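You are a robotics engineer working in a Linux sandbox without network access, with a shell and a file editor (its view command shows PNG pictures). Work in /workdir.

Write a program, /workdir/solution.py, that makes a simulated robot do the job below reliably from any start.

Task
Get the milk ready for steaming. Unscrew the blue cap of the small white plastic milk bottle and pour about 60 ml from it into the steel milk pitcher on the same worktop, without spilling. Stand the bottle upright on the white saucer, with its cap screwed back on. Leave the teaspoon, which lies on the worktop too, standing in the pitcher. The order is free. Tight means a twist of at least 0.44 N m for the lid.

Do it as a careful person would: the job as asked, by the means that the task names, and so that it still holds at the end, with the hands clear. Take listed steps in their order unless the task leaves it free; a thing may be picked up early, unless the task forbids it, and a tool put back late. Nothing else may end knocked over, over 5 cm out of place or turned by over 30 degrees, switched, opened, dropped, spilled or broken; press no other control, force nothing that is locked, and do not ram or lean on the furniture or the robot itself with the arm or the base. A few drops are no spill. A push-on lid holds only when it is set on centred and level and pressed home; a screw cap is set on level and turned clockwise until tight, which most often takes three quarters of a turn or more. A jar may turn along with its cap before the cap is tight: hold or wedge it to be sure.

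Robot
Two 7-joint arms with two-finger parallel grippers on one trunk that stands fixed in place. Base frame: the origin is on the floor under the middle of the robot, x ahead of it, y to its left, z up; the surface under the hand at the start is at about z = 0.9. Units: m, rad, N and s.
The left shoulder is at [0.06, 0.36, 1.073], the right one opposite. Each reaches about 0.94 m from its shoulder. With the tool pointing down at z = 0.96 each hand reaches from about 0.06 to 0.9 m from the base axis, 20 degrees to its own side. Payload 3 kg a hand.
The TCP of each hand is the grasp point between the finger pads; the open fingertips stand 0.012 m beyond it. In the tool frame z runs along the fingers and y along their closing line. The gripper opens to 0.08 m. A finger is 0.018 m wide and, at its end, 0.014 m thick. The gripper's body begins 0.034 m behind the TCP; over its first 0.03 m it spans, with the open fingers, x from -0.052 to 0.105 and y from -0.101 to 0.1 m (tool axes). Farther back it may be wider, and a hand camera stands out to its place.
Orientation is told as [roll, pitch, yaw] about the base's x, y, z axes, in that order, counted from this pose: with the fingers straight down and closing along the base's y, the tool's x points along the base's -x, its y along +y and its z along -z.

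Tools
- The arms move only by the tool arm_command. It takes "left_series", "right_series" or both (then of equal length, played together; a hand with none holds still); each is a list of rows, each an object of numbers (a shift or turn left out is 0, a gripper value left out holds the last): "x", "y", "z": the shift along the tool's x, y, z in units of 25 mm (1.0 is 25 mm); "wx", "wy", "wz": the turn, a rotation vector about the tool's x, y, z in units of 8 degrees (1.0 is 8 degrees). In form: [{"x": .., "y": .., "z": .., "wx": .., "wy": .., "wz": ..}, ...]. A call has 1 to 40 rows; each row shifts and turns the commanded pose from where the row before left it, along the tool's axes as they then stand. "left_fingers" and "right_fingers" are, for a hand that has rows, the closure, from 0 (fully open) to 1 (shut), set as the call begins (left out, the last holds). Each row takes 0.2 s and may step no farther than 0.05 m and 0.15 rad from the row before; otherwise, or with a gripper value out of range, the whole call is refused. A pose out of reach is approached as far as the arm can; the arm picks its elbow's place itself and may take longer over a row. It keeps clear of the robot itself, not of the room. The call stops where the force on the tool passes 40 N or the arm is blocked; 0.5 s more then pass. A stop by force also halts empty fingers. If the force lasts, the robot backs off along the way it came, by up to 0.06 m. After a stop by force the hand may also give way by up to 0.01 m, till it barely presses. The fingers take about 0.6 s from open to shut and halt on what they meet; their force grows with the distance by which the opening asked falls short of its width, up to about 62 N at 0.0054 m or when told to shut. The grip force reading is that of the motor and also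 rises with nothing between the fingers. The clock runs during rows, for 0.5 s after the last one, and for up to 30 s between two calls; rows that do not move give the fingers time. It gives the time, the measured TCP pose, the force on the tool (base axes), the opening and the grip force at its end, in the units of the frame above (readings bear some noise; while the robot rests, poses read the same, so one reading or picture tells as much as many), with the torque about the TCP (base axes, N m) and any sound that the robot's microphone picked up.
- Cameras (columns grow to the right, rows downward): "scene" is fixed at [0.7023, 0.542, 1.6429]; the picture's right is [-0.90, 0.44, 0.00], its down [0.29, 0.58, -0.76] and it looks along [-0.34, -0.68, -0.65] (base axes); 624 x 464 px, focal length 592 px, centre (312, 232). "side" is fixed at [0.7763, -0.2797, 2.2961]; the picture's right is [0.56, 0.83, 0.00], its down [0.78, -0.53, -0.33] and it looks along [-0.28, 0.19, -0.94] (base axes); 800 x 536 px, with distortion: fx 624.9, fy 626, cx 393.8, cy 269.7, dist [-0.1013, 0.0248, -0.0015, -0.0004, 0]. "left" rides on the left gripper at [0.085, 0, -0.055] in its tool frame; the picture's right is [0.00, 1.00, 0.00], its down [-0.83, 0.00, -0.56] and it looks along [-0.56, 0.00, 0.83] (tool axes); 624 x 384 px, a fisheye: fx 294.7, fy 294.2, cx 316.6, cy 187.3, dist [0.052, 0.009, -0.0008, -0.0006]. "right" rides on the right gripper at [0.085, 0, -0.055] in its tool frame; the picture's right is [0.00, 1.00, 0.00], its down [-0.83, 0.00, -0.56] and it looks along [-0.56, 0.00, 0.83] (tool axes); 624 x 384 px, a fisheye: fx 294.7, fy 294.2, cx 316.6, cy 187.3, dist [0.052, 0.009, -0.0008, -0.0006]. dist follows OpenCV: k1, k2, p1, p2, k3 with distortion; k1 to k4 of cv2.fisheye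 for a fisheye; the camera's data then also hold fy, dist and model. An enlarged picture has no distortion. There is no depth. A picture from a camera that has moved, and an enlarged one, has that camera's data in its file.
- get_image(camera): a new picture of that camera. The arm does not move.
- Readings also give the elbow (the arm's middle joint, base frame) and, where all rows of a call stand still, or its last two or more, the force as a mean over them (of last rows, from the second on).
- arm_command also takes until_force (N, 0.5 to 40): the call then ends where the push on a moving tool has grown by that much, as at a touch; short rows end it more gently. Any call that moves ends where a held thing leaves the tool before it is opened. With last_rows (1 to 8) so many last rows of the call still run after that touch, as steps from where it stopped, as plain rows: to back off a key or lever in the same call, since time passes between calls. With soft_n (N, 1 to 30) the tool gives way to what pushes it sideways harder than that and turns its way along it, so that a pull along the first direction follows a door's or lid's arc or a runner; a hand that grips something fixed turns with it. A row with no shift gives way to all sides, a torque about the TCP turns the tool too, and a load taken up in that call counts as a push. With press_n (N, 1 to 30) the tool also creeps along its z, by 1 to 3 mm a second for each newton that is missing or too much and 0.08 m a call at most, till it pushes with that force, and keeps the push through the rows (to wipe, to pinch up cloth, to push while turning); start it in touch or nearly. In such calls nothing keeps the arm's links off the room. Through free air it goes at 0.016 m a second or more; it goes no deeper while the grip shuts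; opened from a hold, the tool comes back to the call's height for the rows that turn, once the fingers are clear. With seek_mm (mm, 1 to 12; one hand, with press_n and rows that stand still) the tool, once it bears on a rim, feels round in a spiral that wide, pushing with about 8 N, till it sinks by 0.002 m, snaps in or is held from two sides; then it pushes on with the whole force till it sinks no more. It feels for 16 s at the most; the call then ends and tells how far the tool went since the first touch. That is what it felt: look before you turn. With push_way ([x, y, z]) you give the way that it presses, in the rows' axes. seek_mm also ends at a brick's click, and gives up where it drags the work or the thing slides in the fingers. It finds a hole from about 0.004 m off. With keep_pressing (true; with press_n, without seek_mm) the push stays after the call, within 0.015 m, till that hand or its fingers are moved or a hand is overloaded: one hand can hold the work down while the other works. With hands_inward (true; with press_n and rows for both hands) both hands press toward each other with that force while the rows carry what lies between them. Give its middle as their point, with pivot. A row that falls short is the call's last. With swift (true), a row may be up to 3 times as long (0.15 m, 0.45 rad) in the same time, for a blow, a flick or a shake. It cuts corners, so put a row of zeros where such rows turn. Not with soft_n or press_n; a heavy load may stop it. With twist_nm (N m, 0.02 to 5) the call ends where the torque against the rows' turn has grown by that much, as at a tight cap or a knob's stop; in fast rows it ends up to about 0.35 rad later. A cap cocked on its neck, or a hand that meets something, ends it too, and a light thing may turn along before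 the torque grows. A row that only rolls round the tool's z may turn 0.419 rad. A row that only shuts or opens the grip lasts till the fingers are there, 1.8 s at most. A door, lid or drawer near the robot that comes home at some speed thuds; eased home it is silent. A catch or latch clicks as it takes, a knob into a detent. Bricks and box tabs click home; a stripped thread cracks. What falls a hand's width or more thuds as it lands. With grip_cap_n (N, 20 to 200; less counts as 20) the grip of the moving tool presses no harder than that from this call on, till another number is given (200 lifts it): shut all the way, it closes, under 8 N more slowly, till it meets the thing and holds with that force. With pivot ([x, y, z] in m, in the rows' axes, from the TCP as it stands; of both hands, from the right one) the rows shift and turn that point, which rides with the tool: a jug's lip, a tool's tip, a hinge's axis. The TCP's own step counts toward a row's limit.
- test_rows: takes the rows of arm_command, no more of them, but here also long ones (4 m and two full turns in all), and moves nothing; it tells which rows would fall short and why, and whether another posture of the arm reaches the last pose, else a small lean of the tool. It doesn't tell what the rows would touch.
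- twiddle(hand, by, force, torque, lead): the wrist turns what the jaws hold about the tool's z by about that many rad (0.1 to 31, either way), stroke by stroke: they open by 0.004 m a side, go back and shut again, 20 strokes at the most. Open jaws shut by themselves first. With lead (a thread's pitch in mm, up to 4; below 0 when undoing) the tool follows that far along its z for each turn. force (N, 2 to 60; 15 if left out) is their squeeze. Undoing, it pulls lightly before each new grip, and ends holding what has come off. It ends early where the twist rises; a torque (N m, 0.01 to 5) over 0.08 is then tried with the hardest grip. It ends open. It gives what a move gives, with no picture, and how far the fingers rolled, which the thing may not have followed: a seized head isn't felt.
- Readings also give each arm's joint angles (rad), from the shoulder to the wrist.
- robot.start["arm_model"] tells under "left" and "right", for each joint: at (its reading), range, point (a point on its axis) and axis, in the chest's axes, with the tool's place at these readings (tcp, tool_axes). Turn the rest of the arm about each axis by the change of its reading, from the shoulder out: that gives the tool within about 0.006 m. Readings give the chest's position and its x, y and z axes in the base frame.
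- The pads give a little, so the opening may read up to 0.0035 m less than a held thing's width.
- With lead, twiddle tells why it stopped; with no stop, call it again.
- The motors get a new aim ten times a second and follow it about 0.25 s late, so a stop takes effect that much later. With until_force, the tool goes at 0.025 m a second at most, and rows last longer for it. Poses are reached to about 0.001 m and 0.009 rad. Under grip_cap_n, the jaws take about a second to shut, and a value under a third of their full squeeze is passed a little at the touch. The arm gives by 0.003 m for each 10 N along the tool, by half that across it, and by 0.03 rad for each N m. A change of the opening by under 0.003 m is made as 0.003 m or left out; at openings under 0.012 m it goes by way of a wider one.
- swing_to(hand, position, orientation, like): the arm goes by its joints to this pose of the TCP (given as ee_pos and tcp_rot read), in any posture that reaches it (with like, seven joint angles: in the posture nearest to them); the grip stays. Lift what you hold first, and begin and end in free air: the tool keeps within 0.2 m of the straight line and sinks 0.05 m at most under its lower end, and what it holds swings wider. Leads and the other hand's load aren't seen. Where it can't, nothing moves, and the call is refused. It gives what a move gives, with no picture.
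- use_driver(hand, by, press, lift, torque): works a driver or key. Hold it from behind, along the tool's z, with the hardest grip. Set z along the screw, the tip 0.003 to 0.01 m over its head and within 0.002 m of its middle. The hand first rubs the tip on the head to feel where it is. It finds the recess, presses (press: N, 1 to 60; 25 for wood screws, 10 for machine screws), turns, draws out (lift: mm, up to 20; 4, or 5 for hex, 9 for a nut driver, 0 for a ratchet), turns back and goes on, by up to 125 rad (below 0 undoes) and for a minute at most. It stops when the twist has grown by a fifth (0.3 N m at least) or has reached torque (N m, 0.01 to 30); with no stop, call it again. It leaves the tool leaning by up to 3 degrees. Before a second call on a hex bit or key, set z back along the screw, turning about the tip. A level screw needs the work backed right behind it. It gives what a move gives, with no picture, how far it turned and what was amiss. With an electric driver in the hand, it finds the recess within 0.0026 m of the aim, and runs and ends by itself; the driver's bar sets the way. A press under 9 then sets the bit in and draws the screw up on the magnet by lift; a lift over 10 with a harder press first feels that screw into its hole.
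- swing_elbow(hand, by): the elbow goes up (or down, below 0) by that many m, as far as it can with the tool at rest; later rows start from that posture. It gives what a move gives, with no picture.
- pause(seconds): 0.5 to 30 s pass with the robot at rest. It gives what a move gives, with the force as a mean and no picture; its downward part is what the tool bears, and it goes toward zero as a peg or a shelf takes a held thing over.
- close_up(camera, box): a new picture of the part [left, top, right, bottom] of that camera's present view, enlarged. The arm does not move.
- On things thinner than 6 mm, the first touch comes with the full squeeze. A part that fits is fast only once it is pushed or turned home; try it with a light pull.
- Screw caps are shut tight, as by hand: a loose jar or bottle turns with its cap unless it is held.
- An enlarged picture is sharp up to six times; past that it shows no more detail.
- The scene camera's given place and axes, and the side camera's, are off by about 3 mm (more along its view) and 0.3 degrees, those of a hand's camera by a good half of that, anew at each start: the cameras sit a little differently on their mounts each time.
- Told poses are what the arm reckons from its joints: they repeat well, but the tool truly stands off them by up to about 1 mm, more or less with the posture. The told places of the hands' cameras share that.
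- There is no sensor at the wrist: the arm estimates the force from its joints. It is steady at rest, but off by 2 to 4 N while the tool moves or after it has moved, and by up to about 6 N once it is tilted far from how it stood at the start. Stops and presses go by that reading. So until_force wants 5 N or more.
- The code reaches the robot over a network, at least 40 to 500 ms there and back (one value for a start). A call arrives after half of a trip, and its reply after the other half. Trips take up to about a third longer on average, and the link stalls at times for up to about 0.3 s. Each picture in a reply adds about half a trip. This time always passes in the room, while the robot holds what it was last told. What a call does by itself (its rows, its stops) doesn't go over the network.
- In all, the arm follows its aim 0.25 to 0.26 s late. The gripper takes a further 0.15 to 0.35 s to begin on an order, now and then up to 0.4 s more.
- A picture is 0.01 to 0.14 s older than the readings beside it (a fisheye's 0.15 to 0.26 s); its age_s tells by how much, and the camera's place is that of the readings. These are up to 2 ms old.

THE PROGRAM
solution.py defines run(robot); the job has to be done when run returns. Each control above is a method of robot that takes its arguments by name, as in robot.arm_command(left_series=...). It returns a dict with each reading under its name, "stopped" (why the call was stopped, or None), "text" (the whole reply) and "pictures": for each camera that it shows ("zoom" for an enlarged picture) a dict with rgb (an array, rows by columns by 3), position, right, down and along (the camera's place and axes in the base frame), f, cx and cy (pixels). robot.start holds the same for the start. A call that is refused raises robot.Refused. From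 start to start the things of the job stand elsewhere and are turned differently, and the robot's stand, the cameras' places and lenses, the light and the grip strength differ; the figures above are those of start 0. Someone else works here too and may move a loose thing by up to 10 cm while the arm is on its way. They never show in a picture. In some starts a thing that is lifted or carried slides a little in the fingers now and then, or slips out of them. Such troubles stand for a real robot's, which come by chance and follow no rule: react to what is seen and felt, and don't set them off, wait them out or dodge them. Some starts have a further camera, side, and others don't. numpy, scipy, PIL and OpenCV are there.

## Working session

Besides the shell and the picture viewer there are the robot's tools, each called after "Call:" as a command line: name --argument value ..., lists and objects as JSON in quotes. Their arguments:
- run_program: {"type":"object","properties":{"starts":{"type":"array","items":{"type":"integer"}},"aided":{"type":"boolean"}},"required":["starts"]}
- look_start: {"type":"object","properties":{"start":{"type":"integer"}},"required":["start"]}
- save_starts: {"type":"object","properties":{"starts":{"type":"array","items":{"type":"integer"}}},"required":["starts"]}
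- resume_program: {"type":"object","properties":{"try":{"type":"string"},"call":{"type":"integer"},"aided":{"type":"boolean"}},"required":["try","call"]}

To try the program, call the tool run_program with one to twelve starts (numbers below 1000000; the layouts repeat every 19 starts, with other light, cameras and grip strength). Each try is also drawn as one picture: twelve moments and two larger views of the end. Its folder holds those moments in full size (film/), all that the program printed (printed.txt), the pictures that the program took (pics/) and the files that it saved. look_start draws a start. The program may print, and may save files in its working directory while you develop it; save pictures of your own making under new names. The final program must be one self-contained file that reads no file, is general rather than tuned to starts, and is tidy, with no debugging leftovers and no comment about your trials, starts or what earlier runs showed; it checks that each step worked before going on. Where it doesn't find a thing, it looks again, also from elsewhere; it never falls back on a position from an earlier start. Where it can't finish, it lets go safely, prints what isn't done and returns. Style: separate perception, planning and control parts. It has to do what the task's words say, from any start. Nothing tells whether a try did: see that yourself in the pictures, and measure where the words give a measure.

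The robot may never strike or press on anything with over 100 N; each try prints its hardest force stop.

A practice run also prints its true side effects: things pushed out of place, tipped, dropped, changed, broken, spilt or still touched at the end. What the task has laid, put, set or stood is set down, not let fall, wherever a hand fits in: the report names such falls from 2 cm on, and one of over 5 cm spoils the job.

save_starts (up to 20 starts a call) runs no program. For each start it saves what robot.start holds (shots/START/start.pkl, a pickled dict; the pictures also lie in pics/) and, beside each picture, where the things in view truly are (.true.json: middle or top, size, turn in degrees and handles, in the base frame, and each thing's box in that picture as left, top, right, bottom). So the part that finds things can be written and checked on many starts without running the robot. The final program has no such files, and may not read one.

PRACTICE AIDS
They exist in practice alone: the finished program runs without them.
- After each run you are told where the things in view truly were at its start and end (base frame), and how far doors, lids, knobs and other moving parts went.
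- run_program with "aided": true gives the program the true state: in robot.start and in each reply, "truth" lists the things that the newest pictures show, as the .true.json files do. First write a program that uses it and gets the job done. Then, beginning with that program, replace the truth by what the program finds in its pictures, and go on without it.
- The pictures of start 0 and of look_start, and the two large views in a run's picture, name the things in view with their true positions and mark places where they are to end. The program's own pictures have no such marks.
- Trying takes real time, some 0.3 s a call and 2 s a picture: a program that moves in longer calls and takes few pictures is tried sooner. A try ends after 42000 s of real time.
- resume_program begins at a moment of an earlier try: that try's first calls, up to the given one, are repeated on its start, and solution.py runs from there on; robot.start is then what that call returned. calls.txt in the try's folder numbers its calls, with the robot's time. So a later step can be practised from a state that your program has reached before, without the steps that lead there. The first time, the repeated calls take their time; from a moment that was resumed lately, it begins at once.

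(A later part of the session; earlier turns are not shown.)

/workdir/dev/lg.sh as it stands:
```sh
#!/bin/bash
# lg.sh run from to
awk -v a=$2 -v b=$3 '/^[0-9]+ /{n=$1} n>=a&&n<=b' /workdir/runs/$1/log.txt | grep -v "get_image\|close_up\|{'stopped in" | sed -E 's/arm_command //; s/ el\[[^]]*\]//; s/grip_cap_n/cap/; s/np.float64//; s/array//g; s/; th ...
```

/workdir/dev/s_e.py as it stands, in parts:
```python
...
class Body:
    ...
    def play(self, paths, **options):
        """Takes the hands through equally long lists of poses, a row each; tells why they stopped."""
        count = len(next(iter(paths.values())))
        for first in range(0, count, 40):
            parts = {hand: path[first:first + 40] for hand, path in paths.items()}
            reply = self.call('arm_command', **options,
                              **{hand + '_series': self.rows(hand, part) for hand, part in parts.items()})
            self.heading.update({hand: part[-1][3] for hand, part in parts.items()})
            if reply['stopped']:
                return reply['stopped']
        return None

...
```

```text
truly, at the start (base frame, m): milk bottle middle [0.403, -0.24, 0.976], turned -176.0 degrees; milk pitcher middle [0.543, -0.085, 0.948], turned 113.0 degrees; saucer middle [0.714, -0.177, 0.909], turned 90.0 degrees; teaspoon middle [0.863, 0.18, 0.907], turned -118.0 degrees; syrup cap middle [0.403, -0.619, 1.202], turned 130.0 degrees; chocolate syrup lid middle [0.338, -0.484, 1.104], turned to 163.0 degrees (shut 0.0, open 165.0); lid middle [0.403, -0.24, 1.048], turned -176.0 degrees; stemmed glass middle [0.405, -0.415, 0.981], turned 90.0 degrees; syrup bottle middle [0.403, -0.619, 1.054], turned 130.0 degrees; steam wand middle [0.521, 0.375, 1.104], turned to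 42.0 degrees (shut 0.0, open 65.0); chocolate syrup bottle middle [0.357, -0.523, 1.003], turned 116.0 degrees; shot glass middle [0.561, -0.459, 0.934], turned 20.0 degrees; shot glass middle [0.513, -0.53, 0.934], turned 130.0 degrees; power button middle [0.545, 0.455, 1.164], slid to -0.0 (shut 0.0, open 0.002); coffee bean bag middle [0.527, -0.715, 1.002]; sprinkle dish middle [0.538, -0.612, 0.923], turned 90.0 degrees
truly, at the end (base frame, m): milk bottle middle [0.714, -0.177, 0.987], turned -152.0 degrees; milk pitcher middle [0.543, -0.085, 0.948], turned 113.0 degrees; saucer middle [0.714, -0.177, 0.909], turned 90.0 degrees; teaspoon middle [0.546, 0.118, 0.907], turned -43.0 degrees; steam wand middle [0.521, 0.375, 1.104], turned to 42.0 degrees (shut 0.0, open 65.0); power button middle [0.545, 0.455, 1.164], slid to -0.0 (shut 0.0, open 0.002); espresso button middle [0.571, 0.467, 1.164], slid to -0.0 (shut 0.0, open 0.002); long coffee button middle [0.596, 0.479, 1.164], slid to -0.0 (shut 0.0, open 0.002); steam dial middle [0.587, 0.465, 1.123], turned to 0.0 degrees (shut 0.0, open -60.0); rinse button middle [0.621, 0.491, 1.164], slid to -0.0 (shut 0.0, open 0.002); drip grid middle [0.606, 0.423, 0.932], turned 25.0 degrees; lid middle [0.712, -0.177, 1.059], turned -154.0 degrees; drip tray middle [0.593, 0.451, 0.916], turned 25.0 degrees; coffee machine middle [0.528, 0.593, 1.063], turned 25.0 degrees; water tank middle [0.464, 0.555, 1.0], turned 25.0 degrees
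truly, parts that move: chocolate syrup lid turns from 0 (shut) to 165 (open) degrees: 163 at the start, 163 to 163 on the way, 163 at the end; steam wand turns from 0 (shut) to 65 (open) degrees: 42 at the start, 42 to 42 on the way, 42 at the end; power button slides from 0 (shut) to 2 (open) mm: -0 at the start, -0 to -0 on the way, -0 at the end; espresso button slides from 0 (shut) to 2 (open) mm: -0 at the start, -0 to -0 on the way, -0 at the end; long coffee button slides from 0 (shut) to 2 (open) mm: -0 at the start, -0 to -0 on the way, -0 at the end; steam dial turns from 0 (shut) to -60 (open) degrees: 0 at the start, 0 to 0 on the way, 0 at the end; rinse button slides from 0 (shut) to 2 (open) mm: -0 at the start, -0 to -0 on the way, -0 at the end
Trouble: the left hand did not get where it was sent (stopped in row 5 (left hand): the held thing left the tool; the commanded pose is now the measured one)
Trouble: no clear way was found
Trouble: the pitcher is not to be seen
Trouble: the pitcher is not to be seen
Trouble: the robot refused a call (row 1 steps farther than a row can; nothing moved)
Trouble: the right hand did not get where it was sent (it fell short)
Trouble: the right hand did not get where it was sent (it fell short)
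Trouble: the right hand did not get where it was sent (it fell short)
Not done: standing the spoon in the pitcher, getting the hands clear

start 49: the program ran to its end; ended at 635 s after 445 calls; force stops 0; side effects: none; picture: runs/016_start49/film.png
truly, at the start (base frame, m): milk bottle middle [0.461, -0.197, 0.976], turned -159.0 degrees; milk pitcher middle [0.386, 0.019, 0.948], turned -177.0 degrees; saucer middle [0.713, -0.251, 0.909], turned -156.0 degrees; teaspoon middle [0.588, 0.205, 0.907], turned 11.0 degrees; steam wand middle [0.521, 0.375, 1.104], turned to 42.0 degrees (shut 0.0, open 65.0); chocolate syrup lid middle [0.338, -0.484, 1.104], turned to 163.0 degrees (shut 0.0, open 165.0); power button middle [0.545, 0.455, 1.164], slid to -0.0 (shut 0.0, open 0.002); syrup cap middle [0.403, -0.619, 1.202], turned 130.0 degrees; lid middle [0.461, -0.197, 1.048], turned -159.0 degrees; espresso button middle [0.571, 0.467, 1.164], slid to -0.0 (shut 0.0, open 0.002); steam dial middle [0.587, 0.465, 1.123], turned to 0.0 degrees (shut 0.0, open -60.0); long coffee button middle [0.596, 0.479, 1.164], slid to -0.0 (shut 0.0, open 0.002); rinse button middle [0.621, 0.491, 1.164], slid to -0.0 (shut 0.0, open 0.002); stemmed glass middle [0.405, -0.415, 0.981], turned 90.0 degrees; chocolate syrup bottle middle [0.357, -0.523, 1.003], turned 116.0 degrees; shot glass middle [0.561, -0.459, 0.934], turned 20.0 degrees
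truly, at the end (base frame, m): milk bottle middle [0.713, -0.251, 0.987], turned -165.0 degrees; milk pitcher middle [0.384, 0.016, 0.948], turned -176.0 degrees; saucer middle [0.713, -0.251, 0.909], turned -157.0 degrees; teaspoon middle [0.59, 0.298, 0.907], turned -14.0 degrees; syrup cap middle [0.403, -0.619, 1.202], turned 130.0 degrees; power button middle [0.545, 0.455, 1.164], slid to -0.0 (shut 0.0, open 0.002); chocolate syrup lid middle [0.338, -0.484, 1.104], turned to 163.0 degrees (shut 0.0, open 165.0); espresso button middle [0.571, 0.467, 1.164], slid to -0.0 (shut 0.0, open 0.002); steam wand middle [0.521, 0.375, 1.104], turned to 42.0 degrees (shut 0.0, open 65.0); long coffee button middle [0.596, 0.479, 1.164], slid to -0.0 (shut 0.0, open 0.002); steam dial middle [0.587, 0.465, 1.123], turned to 0.0 degrees (shut 0.0, open -60.0); rinse button middle [0.621, 0.491, 1.164], slid to -0.0 (shut 0.0, open 0.002); hopper lid middle [0.51, 0.656, 1.222], turned 25.0 degrees; syrup bottle middle [0.403, -0.619, 1.054], turned 130.0 degrees; chocolate syrup bottle middle [0.357, -0.523, 1.003], turned 116.0 degrees; stemmed glass middle [0.405, -0.415, 0.981], turned 90.0 degrees
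truly, parts that move: steam wand turns from 0 (shut) to 65 (open) degrees: 42 at the start, 42 to 42 on the way, 42 at the end; chocolate syrup lid turns from 0 (shut) to 165 (open) degrees: 163 at the start, 163 to 163 on the way, 163 at the end; power button slides from 0 (shut) to 2 (open) mm: -0 at the start, -0 to -0 on the way, -0 at the end; espresso button slides from 0 (shut) to 2 (open) mm: -0 at the start, -0 to -0 on the way, -0 at the end; steam dial turns from 0 (shut) to -60 (open) degrees: 0 at the start, 0 to 0 on the way, 0 at the end; long coffee button slides from 0 (shut) to 2 (open) mm: -0 at the start, -0 to -0 on the way, -0 at the end; rinse button slides from 0 (shut) to 2 (open) mm: -0 at the start, -0 to -0 on the way, -0 at the end; top island drawer slides from 0 (shut) to 420 (open) mm: 0 at the start, 0 to 0 on the way, 0 at the end
Trouble: the right hand did not get hold of the spoon
Trouble: the spoon is not to be seen
Trouble: the spoon is not to be seen
Trouble: the spoon is not to be seen
Not done: standing the spoon in the pitcher

start 52: the program ran to its end; ended at 444 s after 248 calls; force stops 0; side effects: none; picture: runs/016_start52/film.png
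truly, at the start (base frame, m): milk bottle middle [0.436, -0.166, 0.976], turned 88.0 degrees; milk pitcher middle [0.387, 0.159, 0.948], turned 111.0 degrees; saucer middle [0.69, -0.126, 0.909], turned 7.0 degrees; teaspoon middle [0.872, 0.172, 0.907], turned -52.0 degrees; lid middle [0.436, -0.166, 1.048], turned 88.0 degrees; steam wand middle [0.521, 0.375, 1.104], turned to 42.0 degrees (shut 0.0, open 65.0); power button middle [0.545, 0.455, 1.164], slid to -0.0 (shut 0.0, open 0.002); espresso button middle [0.571, 0.467, 1.164], slid to -0.0 (shut 0.0, open 0.002); long coffee button middle [0.596, 0.479, 1.164], slid to -0.0 (shut 0.0, open 0.002); steam dial middle [0.587, 0.465, 1.123], turned to 0.0 degrees (shut 0.0, open -60.0); rinse button middle [0.621, 0.491, 1.164], slid to -0.0 (shut 0.0, open 0.002); stemmed glass middle [0.405, -0.415, 0.981], turned 90.0 degrees; chocolate syrup lid middle [0.338, -0.484, 1.104], turned to 163.0 degrees (shut 0.0, open 165.0); shot glass middle [0.561, -0.459, 0.934], turned 20.0 degrees; drip grid middle [0.606, 0.423, 0.932], turned 25.0 degrees; syrup cap middle [0.403, -0.619, 1.202], turned 130.0 degrees
truly, at the end (base frame, m): milk bottle middle [0.69, -0.126, 0.987], turned 88.0 degrees; milk pitcher middle [0.387, 0.159, 0.948], turned 111.0 degrees; saucer middle [0.69, -0.126, 0.909], turned 7.0 degrees; teaspoon middle [0.768, 0.25, 0.907], turned -66.0 degrees; syrup cap middle [0.403, -0.619, 1.202], turned 130.0 degrees; power button middle [0.545, 0.455, 1.164], slid to -0.0 (shut 0.0, open 0.002); chocolate syrup lid middle [0.338, -0.484, 1.104], turned to 163.0 degrees (shut 0.0, open 165.0); espresso button middle [0.571, 0.467, 1.164], slid to -0.0 (shut 0.0, open 0.002); steam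 wand middle [0.521, 0.375, 1.104], turned to 42.0 degrees (shut 0.0, open 65.0); long coffee button middle [0.596, 0.479, 1.164], slid to -0.0 (shut 0.0, open 0.002); steam dial middle [0.587, 0.465, 1.123], turned to 0.0 degrees (shut 0.0, open -60.0); rinse button middle [0.621, 0.491, 1.164], slid to -0.0 (shut 0.0, open 0.002); hopper lid middle [0.51, 0.656, 1.222], turned 25.0 degrees; syrup bottle middle [0.403, -0.619, 1.054], turned 130.0 degrees; chocolate syrup bottle middle [0.357, -0.523, 1.003], turned 116.0 degrees; stemmed glass middle [0.405, -0.415, 0.981], turned 90.0 degrees
truly, parts that move: steam wand turns from 0 (shut) to 65 (open) degrees: 42 at the start, 42 to 42 on the way, 42 at the end; power button slides from 0 (shut) to 2 (open) mm: -0 at the start, -0 to -0 on the way, -0 at the end; espresso button slides from 0 (shut) to 2 (open) mm: -0 at the start, -0 to -0 on the way, -0 at the end; long coffee button slides from 0 (shut) to 2 (open) mm: -0 at the start, -0 to -0 on the way, -0 at the end; steam dial turns from 0 (shut) to -60 (open) degrees: 0 at the start, 0 to 0 on the way, 0 at the end; rinse button slides from 0 (shut) to 2 (open) mm: -0 at the start, -0 to -0 on the way, -0 at the end; chocolate syrup lid turns from 0 (shut) to 165 (open) degrees: 163 at the start, 163 to 163 on the way, 163 at the end
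Trouble: the left hand did not get where it was sent (stopped in row 25 (left hand): the held thing left the tool; the commanded pose is now the measured one)
Trouble: no clear way was found
Trouble: the left hand did not get hold of the spoon
Trouble: the left hand did not get hold of the spoon
Not done: standing the spoon in the pitcher

start 54: the program ran to its end; ended at 439 s after 204 calls; force stops 0; side effects: none; picture: runs/016_start54/film.png
truly, at the start (base frame, m): milk bottle middle [0.553, -0.094, 0.976], turned -108.0 degrees; milk pitcher middle [0.438, 0.192, 0.948], turned 124.0 degrees; saucer middle [0.695, -0.093, 0.909], turned -69.0 degrees; teaspoon middle [0.9, 0.065, 0.907], turned 165.0 degrees; steam wand middle [0.571, 0.375, 1.104], turned to 42.0 degrees (shut 0.0, open 65.0); lid middle [0.553, -0.094, 1.048], turned -108.0 degrees; power button middle [0.595, 0.456, 1.164], slid to -0.0 (shut 0.0, open 0.002); espresso button middle [0.621, 0.467, 1.164], slid to -0.0 (shut 0.0, open 0.002); chocolate syrup lid middle [0.388, -0.484, 1.104], turned to 163.0 degrees (shut 0.0, open 165.0); long coffee button middle [0.646, 0.479, 1.164], slid to -0.0 (shut 0.0, open 0.002); steam dial middle [0.637, 0.465, 1.123], turned to 0.0 degrees (shut 0.0, open -60.0); rinse button middle [0.671, 0.491, 1.164], slid to -0.0 (shut 0.0, open 0.002); stemmed glass middle [0.455, -0.415, 0.981], turned 90.0 degrees; syrup cap middle [0.453, -0.619, 1.202], turned 130.0 degrees; chocolate syrup bottle middle [0.407, -0.523, 1.003], turned 116.0 degrees; shot glass middle [0.611, -0.459, 0.934], turned 20.0 degrees
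truly, at the end (base frame, m): milk bottle middle [0.695, -0.093, 0.987], turned -126.0 degrees; milk pitcher middle [0.438, 0.192, 0.948], turned 124.0 degrees; saucer middle [0.695, -0.093, 0.909], turned -69.0 degrees; teaspoon middle [0.955, 0.054, 0.907], turned 163.0 degrees; syrup cap middle [0.453, -0.619, 1.202], turned 130.0 degrees; chocolate syrup lid middle [0.388, -0.484, 1.104], turned to 163.0 degrees (shut 0.0, open 165.0); power button middle [0.595, 0.456, 1.164], slid to -0.0 (shut 0.0, open 0.002); steam wand middle [0.571, 0.375, 1.104], turned to 42.0 degrees (shut 0.0, open 65.0); espresso button middle [0.621, 0.467, 1.164], slid to -0.0 (shut 0.0, open 0.002); long coffee button middle [0.646, 0.479, 1.164], slid to -0.0 (shut 0.0, open 0.002); steam dial middle [0.637, 0.465, 1.123], turned to 0.0 degrees (shut 0.0, open -60.0); syrup bottle middle [0.453, -0.619, 1.054], turned 130.0 degrees; rinse button middle [0.671, 0.491, 1.164], slid to -0.0 (shut 0.0, open 0.002); hopper lid middle [0.56, 0.656, 1.222], turned 25.0 degrees; chocolate syrup bottle middle [0.407, -0.523, 1.003], turned 116.0 degrees; stemmed glass middle [0.455, -0.415, 0.981], turned 90.0 degrees
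truly, parts that move: steam wand turns from 0 (shut) to 65 (open) degrees: 42 at the start, 42 to 42 on the way, 42 at the end; power button slides from 0 (shut) to 2 (open) mm: -0 at the start, -0 to -0 on the way, -0 at the end; espresso button slides from 0 (shut) to 2 (open) mm: -0 at the start, -0 to -0 on the way, -0 at the end; chocolate syrup lid turns from 0 (shut) to 165 (open) degrees: 163 at the start, 163 to 163 on the way, 163 at the end; long coffee button slides from 0 (shut) to 2 (open) mm: -0 at the start, -0 to -0 on the way, -0 at the end; steam dial turns from 0 (shut) to -60 (open) degrees: 0 at the start, 0 to 0 on the way, 0 at the end; rinse button slides from 0 (shut) to 2 (open) mm: -0 at the start, -0 to -0 on the way, -0 at the end; top island drawer slides from 0 (shut) to 420 (open) mm: 0 at the start, 0 to 0 on the way, 0 at the end
Trouble: the left hand did not get where it was sent (stopped in row 4 (left hand): the held thing left the tool; the commanded pose is now the measured one)
Trouble: the left hand did not get where it was sent (stopped in row 6 (left hand): the held thing left the tool; the commanded pose is now the measured one)
Trouble: no clear way was found
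Trouble: no clear way was found
Trouble: no clear way was found
Not done: standing the spoon in the pitcher

start 55: the program ran to its end; ended at 397 s after 211 calls; force stops 0; side effects: none; picture: runs/016_start55/film.png
truly, at the start (base frame, m): milk bottle middle [0.518, -0.085, 0.976], turned -7.0 degrees; milk pitcher middle [0.65, 0.201, 0.948], turned -103.0 degrees; saucer middle [0.675, -0.167, 0.909], turned 140.0 degrees; teaspoon middle [0.563, 0.143, 0.907], turned 93.0 degrees; lid middle [0.518, -0.085, 1.048], turned -7.0 degrees; steam wand middle [0.521, 0.425, 1.104], turned to 42.0 degrees (shut 0.0, open 65.0); power button middle [0.545, 0.505, 1.164], slid to -0.0 (shut 0.0, open 0.002); espresso button middle [0.571, 0.517, 1.164], slid to -0.0 (shut 0.0, open 0.002); long coffee button middle [0.596, 0.529, 1.164], slid to -0.0 (shut 0.0, open 0.002); steam dial middle [0.587, 0.515, 1.123], turned to 0.0 degrees (shut 0.0, open -60.0); chocolate syrup lid middle [0.338, -0.434, 1.104], turned to 163.0 degrees (shut 0.0, open 165.0); rinse button middle [0.622, 0.54, 1.164], slid to -0.0 (shut 0.0, open 0.002); stemmed glass middle [0.405, -0.365, 0.981], turned 90.0 degrees; syrup cap middle [0.403, -0.569, 1.202], turned 130.0 degrees; shot glass middle [0.561, -0.409, 0.934], turned 20.0 degrees
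truly, at the end (base frame, m): milk bottle middle [0.675, -0.167, 0.987], turned -13.0 degrees; milk pitcher middle [0.65, 0.201, 0.948], turned -103.0 degrees; saucer middle [0.675, -0.167, 0.909], turned 140.0 degrees; teaspoon middle [0.655, 0.179, 0.968], turned 144.0 degrees; syrup cap middle [0.403, -0.569, 1.202], turned 130.0 degrees; power button middle [0.545, 0.505, 1.164], slid to -0.0 (shut 0.0, open 0.002); chocolate syrup lid middle [0.338, -0.434, 1.104], turned to 163.0 degrees (shut 0.0, open 165.0); steam wand middle [0.521, 0.425, 1.104], turned to 42.0 degrees (shut 0.0, open 65.0); espresso button middle [0.571, 0.517, 1.164], slid to -0.0 (shut 0.0, open 0.002); long coffee button middle [0.596, 0.529, 1.164], slid to -0.0 (shut 0.0, open 0.002); steam dial middle [0.587, 0.515, 1.123], turned to 0.0 degrees (shut 0.0, open -60.0); rinse button middle [0.622, 0.54, 1.164], slid to -0.0 (shut 0.0, open 0.002); syrup bottle middle [0.403, -0.569, 1.054], turned 130.0 degrees; chocolate syrup bottle middle [0.357, -0.473, 1.003], turned 116.0 degrees; coffee bean bag middle [0.527, -0.665, 1.002]; hopper lid middle [0.51, 0.706, 1.222], turned 25.0 degrees
truly, parts that move: steam wand turns from 0 (shut) to 65 (open) degrees: 42 at the start, 42 to 42 on the way, 42 at the end; power button slides from 0 (shut) to 2 (open) mm: -0 at the start, -0 to -0 on the way, -0 at the end; espresso button slides from 0 (shut) to 2 (open) mm: -0 at the start, -0 to -0 on the way, -0 at the end; long coffee button slides from 0 (shut) to 2 (open) mm: -0 at the start, -0 to -0 on the way, -0 at the end; steam dial turns from 0 (shut) to -60 (open) degrees: 0 at the start, 0 to 0 on the way, 0 at the end; chocolate syrup lid turns from 0 (shut) to 165 (open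) degrees: 163 at the start, 163 to 163 on the way, 163 at the end; rinse button slides from 0 (shut) to 2 (open) mm: -0 at the start, -0 to -0 on the way, -0 at the end

start 56: the program ran to its end; ended at 251 s after 126 calls; force stops 0; side effects: milk is still touched; picture: runs/016_start56/film.png
truly, at the start (base frame, m): milk bottle middle [0.504, -0.16, 0.976], turned 158.0 degrees; milk pitcher middle [0.389, 0.07, 0.948], turned -78.0 degrees; saucer middle [0.677, -0.321, 0.909], turned 20.0 degrees; teaspoon middle [0.53, 0.197, 0.907], turned 35.0 degrees; chocolate syrup lid middle [0.338, -0.484, 1.104], turned to 163.0 degrees (shut 0.0, open 165.0); lid middle [0.504, -0.16, 1.048], turned 158.0 degrees; syrup cap middle [0.403, -0.619, 1.202], turned 130.0 degrees; steam wand middle [0.521, 0.375, 1.104], turned to 42.0 degrees (shut 0.0, open 65.0); stemmed glass middle [0.405, -0.415, 0.981], turned 90.0 degrees; power button middle [0.545, 0.455, 1.164], slid to -0.0 (shut 0.0, open 0.002); espresso button middle [0.571, 0.467, 1.164], slid to -0.0 (shut 0.0, open 0.002); long coffee button middle [0.596, 0.479, 1.164], slid to -0.0 (shut 0.0, open 0.002); shot glass middle [0.561, -0.459, 0.934], turned 20.0 degrees; steam dial middle [0.587, 0.465, 1.123], turned to 0.0 degrees (shut 0.0, open -60.0); chocolate syrup bottle middle [0.357, -0.523, 1.003], turned 116.0 degrees; rinse button middle [0.622, 0.49, 1.164], slid to -0.0 (shut 0.0, open 0.002)
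truly, at the end (base frame, m): milk bottle middle [0.515, 0.052, 1.226], turned 106.0 degrees; milk pitcher middle [0.389, 0.07, 0.948], turned -78.0 degrees; saucer middle [0.677, -0.321, 0.909], turned 20.0 degrees; teaspoon middle [0.53, 0.197, 0.907], turned 35.0 degrees; power button middle [0.545, 0.455, 1.164], slid to -0.0 (shut 0.0, open 0.002); espresso button middle [0.571, 0.467, 1.164], slid to -0.0 (shut 0.0, open 0.002); steam wand middle [0.521, 0.375, 1.104], turned to 42.0 degrees (shut 0.0, open 65.0); lid middle [0.577, 0.039, 0.908], turned -6.0 degrees; long coffee button middle [0.596, 0.479, 1.164], slid to -0.0 (shut 0.0, open 0.002); steam dial middle [0.587, 0.465, 1.123], turned to 0.0 degrees (shut 0.0, open -60.0); rinse button middle [0.622, 0.49, 1.164], slid to -0.0 (shut 0.0, open 0.002); hopper lid middle [0.51, 0.656, 1.222], turned 25.0 degrees; coffee machine middle [0.528, 0.593, 1.063], turned 25.0 degrees; water tank middle [0.464, 0.555, 1.0], turned 25.0 degrees
truly, parts that move: chocolate syrup lid turns from 0 (shut) to 165 (open) degrees: 163 at the start, 163 to 163 on the way, 163 at the end; steam wand turns from 0 (shut) to 65 (open) degrees: 42 at the start, 42 to 42 on the way, 42 at the end; power button slides from 0 (shut) to 2 (open) mm: -0 at the start, -0 to -0 on the way, -0 at the end; espresso button slides from 0 (shut) to 2 (open) mm: -0 at the start, -0 to -0 on the way, -0 at the end; long coffee button slides from 0 (shut) to 2 (open) mm: -0 at the start, -0 to -0 on the way, -0 at the end; steam dial turns from 0 (shut) to -60 (open) degrees: 0 at the start, 0 to 0 on the way, 0 at the end; rinse button slides from 0 (shut) to 2 (open) mm: -0 at the start, -0 to -0 on the way, -0 at the end; top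 island drawer slides from 0 (shut) to 420 (open) mm: 0 at the start, 0 to 0 on the way, 0 at the end
Trouble: the right hand did not get where it was sent (stopped in row 10 (right hand): the arm was blocked (forearm on something outside); the commanded pose is now the measured one)
Trouble: the right hand did not get where it was sent (stopped in row 17 (right hand): the arm was blocked (forearm on something outside); the commanded pose is now the measured one)
Trouble: the right hand did not get where it was sent (stopped in row 3 (right hand): the arm was blocked (forearm on something outside); the commanded pose is now the measured one)
Trouble: the right hand did not get where it was sent (stopped in row 4 (right hand): the arm was blocked (forearm on something outside); the commanded pose is now the measured one)
Trouble: the right hand did not get where it was sent (stopped in row 40 (right hand): the arm was blocked (forearm on something outside); the commanded pose is now the measured one)
Trouble: the right hand did not get where it was sent (stopped in row 3 (right hand): the arm was blocked (forearm on something outside); the commanded pose is now the measured one)
Trouble: the right hand did not get where it was sent (stopped in row 4 (right hand): the arm was blocked (forearm on something outside); the commanded pose is now the measured one)
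Trouble: the right hand did not get where it was sent (stopped in row 4 (right hand): the arm was blocked (forearm on something outside); the commanded pose is now the measured one)
Not done: pouring the milk, screwing the cap back on, standing the bottle on the saucer, standing the spoon in the pitcher, getting the hands clear
```

```bash
cd /workdir/dev; python3 slides.py '016_*' | cut -c1-250; for s in 38 39 40 41 44 45 46 49 52 54 55; do echo -n "$s: "; grep "   level" ../runs/016_start$s/log.txt | awk 'NR==1{v=$4;t=$10; printf "h0=%s sc=%s  ",$2,$6} {printf "%.0f/%.0f ",$8,$4-v; if(m==""||$6<m)m=$6; e=$10} END{printf " min %s T %.0f\n",m,e-t}'; done
```

```text
016_start38 | 70:r milk bottle [6. 1. 1.] | 189:r milk bottle [0. 4. 2.]
016_start39 | 121:r milk bottle [-0. -0.  3.] | 157:SLIP
016_start40 | 69:r milk bottle [ 3. -0.  4.] | 114:r milk bottle [-3. -0.  1.] | 116:l lid [-0.  0.  4.] | 121:l lid [ 0. -1. -4.]
016_start41 | 118:r milk bottle [ 3. -0.  3.] | 130:r milk bottle [13. -0. -0.]
016_start44 | 136:SLIP | 201:r teaspoon [-5.  0. -2.] | 208:r teaspoon [-2. -0. -2.]
016_start45 | 116:r milk bottle [-3.  0. -0.] | 123:l lid [ 2.  0. -3.]
016_start46 | 60:r milk bottle [ 1. -0.  4.] | 107:r milk bottle [-3. -1.  1.] | 109:l lid [ 0. -0.  3.] | 114:l lid [ 1. -2. -3.] | 167:SLIP | 167:l teaspoon [ -9.  14. 144.]
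016_start49 | 124:l lid [ 2. -1. -2.]
016_start52 | 109:r milk bottle [ 1. -1.  3.] | 131:r milk bottle [-3.  0. -0.] | 196:SLIP | 196:l teaspoon [-208.  -42.  207.] | 197:l teaspoon [-1.  4.  5.]
016_start54 | 37:SLIP | 128:l lid [0. 0. 3.] | 133:l lid [ 1. -1. -3.] | 187:SLIP | 187:l teaspoon [ -6.  -3. 153.]
016_start55 | 108:r milk bottle [3. 0. 1.] | 115:r milk bottle [-3. -0. -0.] | 117:l lid [ 0. -0.  3.] | 122:l lid [ 0. -0. -3.]
016_start56
38: h0=49.2 sc=0.86  20/0 40/0 48/0 56/0 61/0 65/-0 69/-0 71/-0 73/0 75/0 76/7 78/16 79/30 80/41 64/56 22/56  min 0.62 T 36
39: h0=48.3 sc=0.59  20/0 37/0 45/0 54/-0 59/1 63/0 66/-1 68/-1 70/0 72/-0 74/2 75/6 76/11 77/23 78/31 78/42 62/54 78/56 78/60 62/62 19/59  min 0.55 T 33
40: h0=48.0 sc=0.7  20/0 38/0 46/0 54/0 60/0 63/1 66/-0 69/6 70/14 72/24 72/35 74/45 58/56 20/53  min 0.57 T 26
41: h0=48.0 sc=0.92  20/0 38/0 46/0 54/1 60/0 64/0 67/0 69/0 71/2 73/4 74/14 75/21 77/40 61/50 76/52 77/58 61/62 20/62  min 0.42 T 33
44: h0=48.2 sc=0.73  20/0 37/1 45/0 53/-1 58/1 62/16 63/25 65/34 66/40 67/51 52/56 19/55  min 0.44 T 19
45: h0=49.3 sc=0.75  20/0 38/-1 46/-0 54/0 59/0 63/3 66/12 67/21 69/30 70/40 71/51 55/55 71/57 55/61 20/61  min 0.57 T 27
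46: h0=48.5 sc=0.62  20/0 38/0 46/2 55/5 59/12 62/24 64/32 66/42 67/50 51/57 20/58  min 0.47 T 19
49: h0=48.3 sc=0.82  20/0 38/0 45/0 54/1 59/0 63/0 66/1 68/0 70/3 72/5 73/16 74/24 76/35 76/46 60/56 19/54  min 0.45 T 30
52: h0=48.8 sc=0.59  20/0 38/-1 46/0 53/-3 59/-1 63/-2 66/-2 68/-3 70/1 71/-1 73/3 74/6 75/20 76/26 76/33 77/45 62/52 77/53 77/57 62/60 19/63  min 0.4 T 29
54: h0=48.6 sc=0.59  20/0 39/0 46/2 54/2 60/3 64/4 67/14 69/25 70/36 71/46 55/57 20/56  min 0.34 T 25
55: h0=47.8 sc=0.93  20/0 38/-0 46/-0 54/-0 59/5 63/13 65/24 67/32 68/43 52/53 68/55 68/58 53/58 20/61  min 0.45 T 26
```

```bash
cd /workdir/dev; echo 39; ./lg.sh 016_start39 150 158 200; echo 44; ./lg.sh 016_start44 131 137 200; echo 54; ./lg.sh 016_start54 33 37 200; echo 40; grep -n "T milk bottle" ../runs/016_start40/log.txt | tail -8
```

```text
39
   refine bottle [ 0.5012 -0.1614  0.9     0.    ] 0.56
151 t=302.4 bring_bottle/lift {until_force: 8.0, right: 16} | r [0.5009, -0.1617, 1.0513] [0.004, 0.003, 0.431] F[-3.4, 0.4, 1.0] g0.0698 0.0 
152 t=306.2 lift/take {right: 9, right_fingers: 1.0, cap: 45} | r [0.5009, -0.1618, 1.0513] [0.005, 0.003, 0.431] F[-3.4, 0.1, 0.7] g0.0415 40.3 
      T milk bottle [0.499, -0.163, 0.977] -153.0 0
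      T lid [0.499, -0.163, 1.049] -159.0 0
153 t=307.8 bring_bottle/lift {right: 5} | r [0.501, -0.1617, 1.081] [0.005, 0.003, 0.431] F[-2.3, -0.6, -4.4] g0.0415 39.8 
      T milk bottle [0.499, -0.163, 1.007] -154.0 0
      T lid [0.499, -0.163, 1.079] -159.0 0
      T milk bottle [0.5, -0.163, 1.006] -154.0 0
      T milk bottle [0.499, -0.163, 1.006] -154.0 0
   held bottle shift [-1.2  0.1  0.8] swing -0.9 at [ 0.5001 -0.1613  1.0865] fit 0.53
   choose ('right', ([ 0.6835, -0.2165,  1.0585,  0.2272,  0.004 ,  0.019 ]), 0.01) 1.4 s
157 t=310.7 approach/go {right: 23} | r [0.5004, -0.1619, 1.1885] [0.005, 0.007, 0.431] F[-0.3, 0.3, -2.2] g0.018 0.1 | STOP row 7 (right hand): the held thing left the tool
    {'heard': 'thud', 'row 7 (right hand)': 'the held thing left the tool
      T milk bottle [0.425, -0.094, 0.936] -128.0 90
      T milk pitcher [0.377, 0.018, 0.948] 20.0 0
      T lid [0.369, -0.05, 0.936] -128.0 90
   TROUBLE the right hand did not get where it was sent (row 7 (right hand): the held thing left the tool
158 t=312.8 attempt/recover pause {seconds: 1.5} 
44
131 t=278.5 lift/approach {right: 5} | r [0.5025, -0.1229, 1.0819] [0.0, 0.002, 0.502] F[2.9, -0.1, 3.6] g0.0695 0.1 
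   refine bottle [ 0.5023 -0.122   0.9     0.    ] 0.64
134 t=282.6 bring_bottle/lift {until_force: 8.0, right: 15} | r [0.5017, -0.1219, 1.0528] [0.0, 0.002, 0.494] F[0.9, -0.2, 1.7] g0.0695 0.0 
135 t=286.2 lift/take {right: 9, right_fingers: 1.0, cap: 45} | r [0.5016, -0.1217, 1.0523] [-0.002, -0.002, 0.494] F[0.5, -1.3, 2.4] g0.0403 37.9 
      T milk bottle [0.5, -0.123, 0.977] -63.0 0
      T lid [0.5, -0.122, 1.049] -74.0 0
136 t=287.5 bring_bottle/lift {right: 5} | r [0.5012, -0.1213, 1.0827] [0.0, -0.003, 0.494] F[0.7, 1.1, -1.5] g0.0353 0.1 | STOP row 5 (right hand): the held thing left the tool
      T milk bottle [0.498, -0.126, 0.976] -60.0 0
      T lid [0.498, -0.126, 1.049] -72.0 0
   TROUBLE the right hand did not get where it was sent (row 5 (right hand): the held thing left the tool
137 t=289.7 attempt/recover pause {seconds: 1.5} 
54
33 t=72.7 lift/take {left: 9, left_fingers: 1.0, cap: 45} | l [0.5549, -0.0938, 1.0522] [0.004, -0.005, -0.745] F[0.4, 1.2, -0.3] g0.0408 41.7 
      T milk bottle [0.553, -0.094, 0.977] -108.0 0
      T lid [0.553, -0.094, 1.049] -108.0 0
34 t=74.5 bring_bottle/lift {left: 5} | l [0.5552, -0.0929, 1.0814] [-0.007, 0.0, -0.746] F[0.7, 0.3, -6.7] g0.0408 41.2 
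      T milk bottle [0.553, -0.093, 1.006] -108.0 1
      T lid [0.553, -0.093, 1.078] -108.0 1
      T lid [0.554, -0.093, 1.078] -108.0 1
   held bottle shift [-0.8  0.7  0.7] swing 1.5 at [ 0.5546 -0.0925  1.0859] fit 0.53
37 t=77.0 hand_over/travel {left: 25} | l [0.5554, -0.0937, 1.1382] [-0.003, 0.005, -0.745] F[1.1, 0.6, 0.1] g0.0187 0.0 | STOP row 4 (left hand): the held thing left the tool
      T milk bottle [0.552, -0.095, 0.978] -109.0 3
      T lid [0.551, -0.098, 1.05] -109.0 3
   TROUBLE the left hand did not get where it was sent (row 4 (left hand): the held thing left the tool
40
225:      T milk bottle [0.536, -0.198, 1.039] 177.0 1
228:      T milk bottle [0.536, -0.198, 1.038] 177.0 1
233:      T milk bottle [0.541, -0.201, 0.996] 177.0 1
236:      T milk bottle [0.539, -0.2, 0.984] 177.0 1
240:      T milk bottle [0.54, -0.2, 0.977] 177.0 1
243:      T milk bottle [0.531, -0.207, 0.978] 177.0 3
246:      T milk bottle [0.529, -0.21, 1.065] 177.0 1
249:      T milk bottle [0.443, -0.289, 0.936] 144.0 90
```

```bash
cd /workdir/dev; sed -n 222,252p ../runs/016_start40/log.txt | grep -v "get_image\|close_up" | sed -E 's/arm_command //; s/ el\[[^]]*\]//' | cut -c1-200
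```

```text
      T milk bottle [0.52, 0.044, 1.165] 136.0 0
   choose ('left', array([ 0.5361, -0.198 ,  1.0494, -0.8584, -0.004 ,  0.0194]), 1.63) 1.7 s
121 t=267.1 put_aside/go {left: 19} | l [0.5363, -0.1976, 1.1104] [-0.005, 0.021, -0.857] F[0.2, -0.4, -4.3] g0.0411 35.1 
      T milk bottle [0.536, -0.198, 1.039] 177.0 1
      T lid [0.537, -0.199, 1.111] 176.0 1
      T milk bottle [0.536, -0.198, 1.038] 177.0 1
      T lid [0.537, -0.199, 1.11] 176.0 1
   held bottle shift [-1.8 -0.   1.4] swing 2.2 at [ 0.5384 -0.1996  1.1183] fit 0.56
124 t=269.6 bring_bottle/put_aside {left: 5} | l [0.5389, -0.1989, 1.0681] [0.0, -0.016, -0.857] F[0.2, 0.5, -2.8] g0.0411 35.2 
      T milk bottle [0.541, -0.201, 0.996] 177.0 1
      T lid [0.54, -0.2, 1.068] 176.0 1
125 t=270.9 put_aside/put_down {left: 3} | l [0.5375, -0.1976, 1.0556] [-0.007, -0.021, -0.857] F[-0.2, -0.6, -2.9] g0.0411 34.7 
      T milk bottle [0.539, -0.2, 0.984] 177.0 1
      T lid [0.538, -0.199, 1.056] 176.0 1
126 t=273.0 put_aside/put_down {until_force: 7.0, left: 10} | l [0.5381, -0.1984, 1.0483] [-0.007, -0.021, -0.857] F[1.2, -1.2, -0.8] g0.0411 35.0 | STOP stopped in row 7 (left hand): the force on the
    {'stopped in row 7 (left hand)': "the force on the tool changed by as much as was asked; the commanded pose now lies on the row's line, as far along as the tool got"} [[0.01, -0.03, 0.21]]
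      T milk bottle [0.54, -0.2, 0.977] 177.0 1
      T lid [0.539, -0.199, 1.049] 176.0 1
127 t=275.1 put_aside/put_down {left: 5, left_fingers: 0.125, grip_cap_n: 200} | l [0.5374, -0.198, 1.0481] [-0.005, -0.019, -0.857] F[1.2, -0.3, 1.1] g0.0699 0.0 
      T milk bottle [0.531, -0.207, 0.978] 177.0 3
      T lid [0.528, -0.208, 1.05] 176.0 3
128 t=277.4 put_aside/put_down {left: 8} | l [0.5382, -0.1988, 1.1367] [-0.005, -0.019, -0.857] F[-0.8, -1.0, -3.7] g0.0699 0.1 
      T milk bottle [0.529, -0.21, 1.065] 177.0 1
      T lid [0.528, -0.209, 1.137] 177.0 1
129 t=283.2 park/travel {left: 25} | l [0.4221, 0.3405, 1.3831] [0.001, -0.004, -0.002] F[0.9, -0.5, 0.3] g0.0699 0.1 
      T milk bottle [0.443, -0.289, 0.936] 144.0 90
   choose ('right', array([ 0.54  , -0.2   ,  1.052 ,  0.3218,  0.    ,  0.    ]), 0.03) 0.4 s
131 t=287.8 approach/go {right: 18} | r [0.5399, -0.1995, 1.142] [0.0, 0.004, 0.319] F[-0.5, 0.1, 1.8] g0.0801 0.1 
      T lid [0.399, -0.346, 0.936] 144.0 90
```

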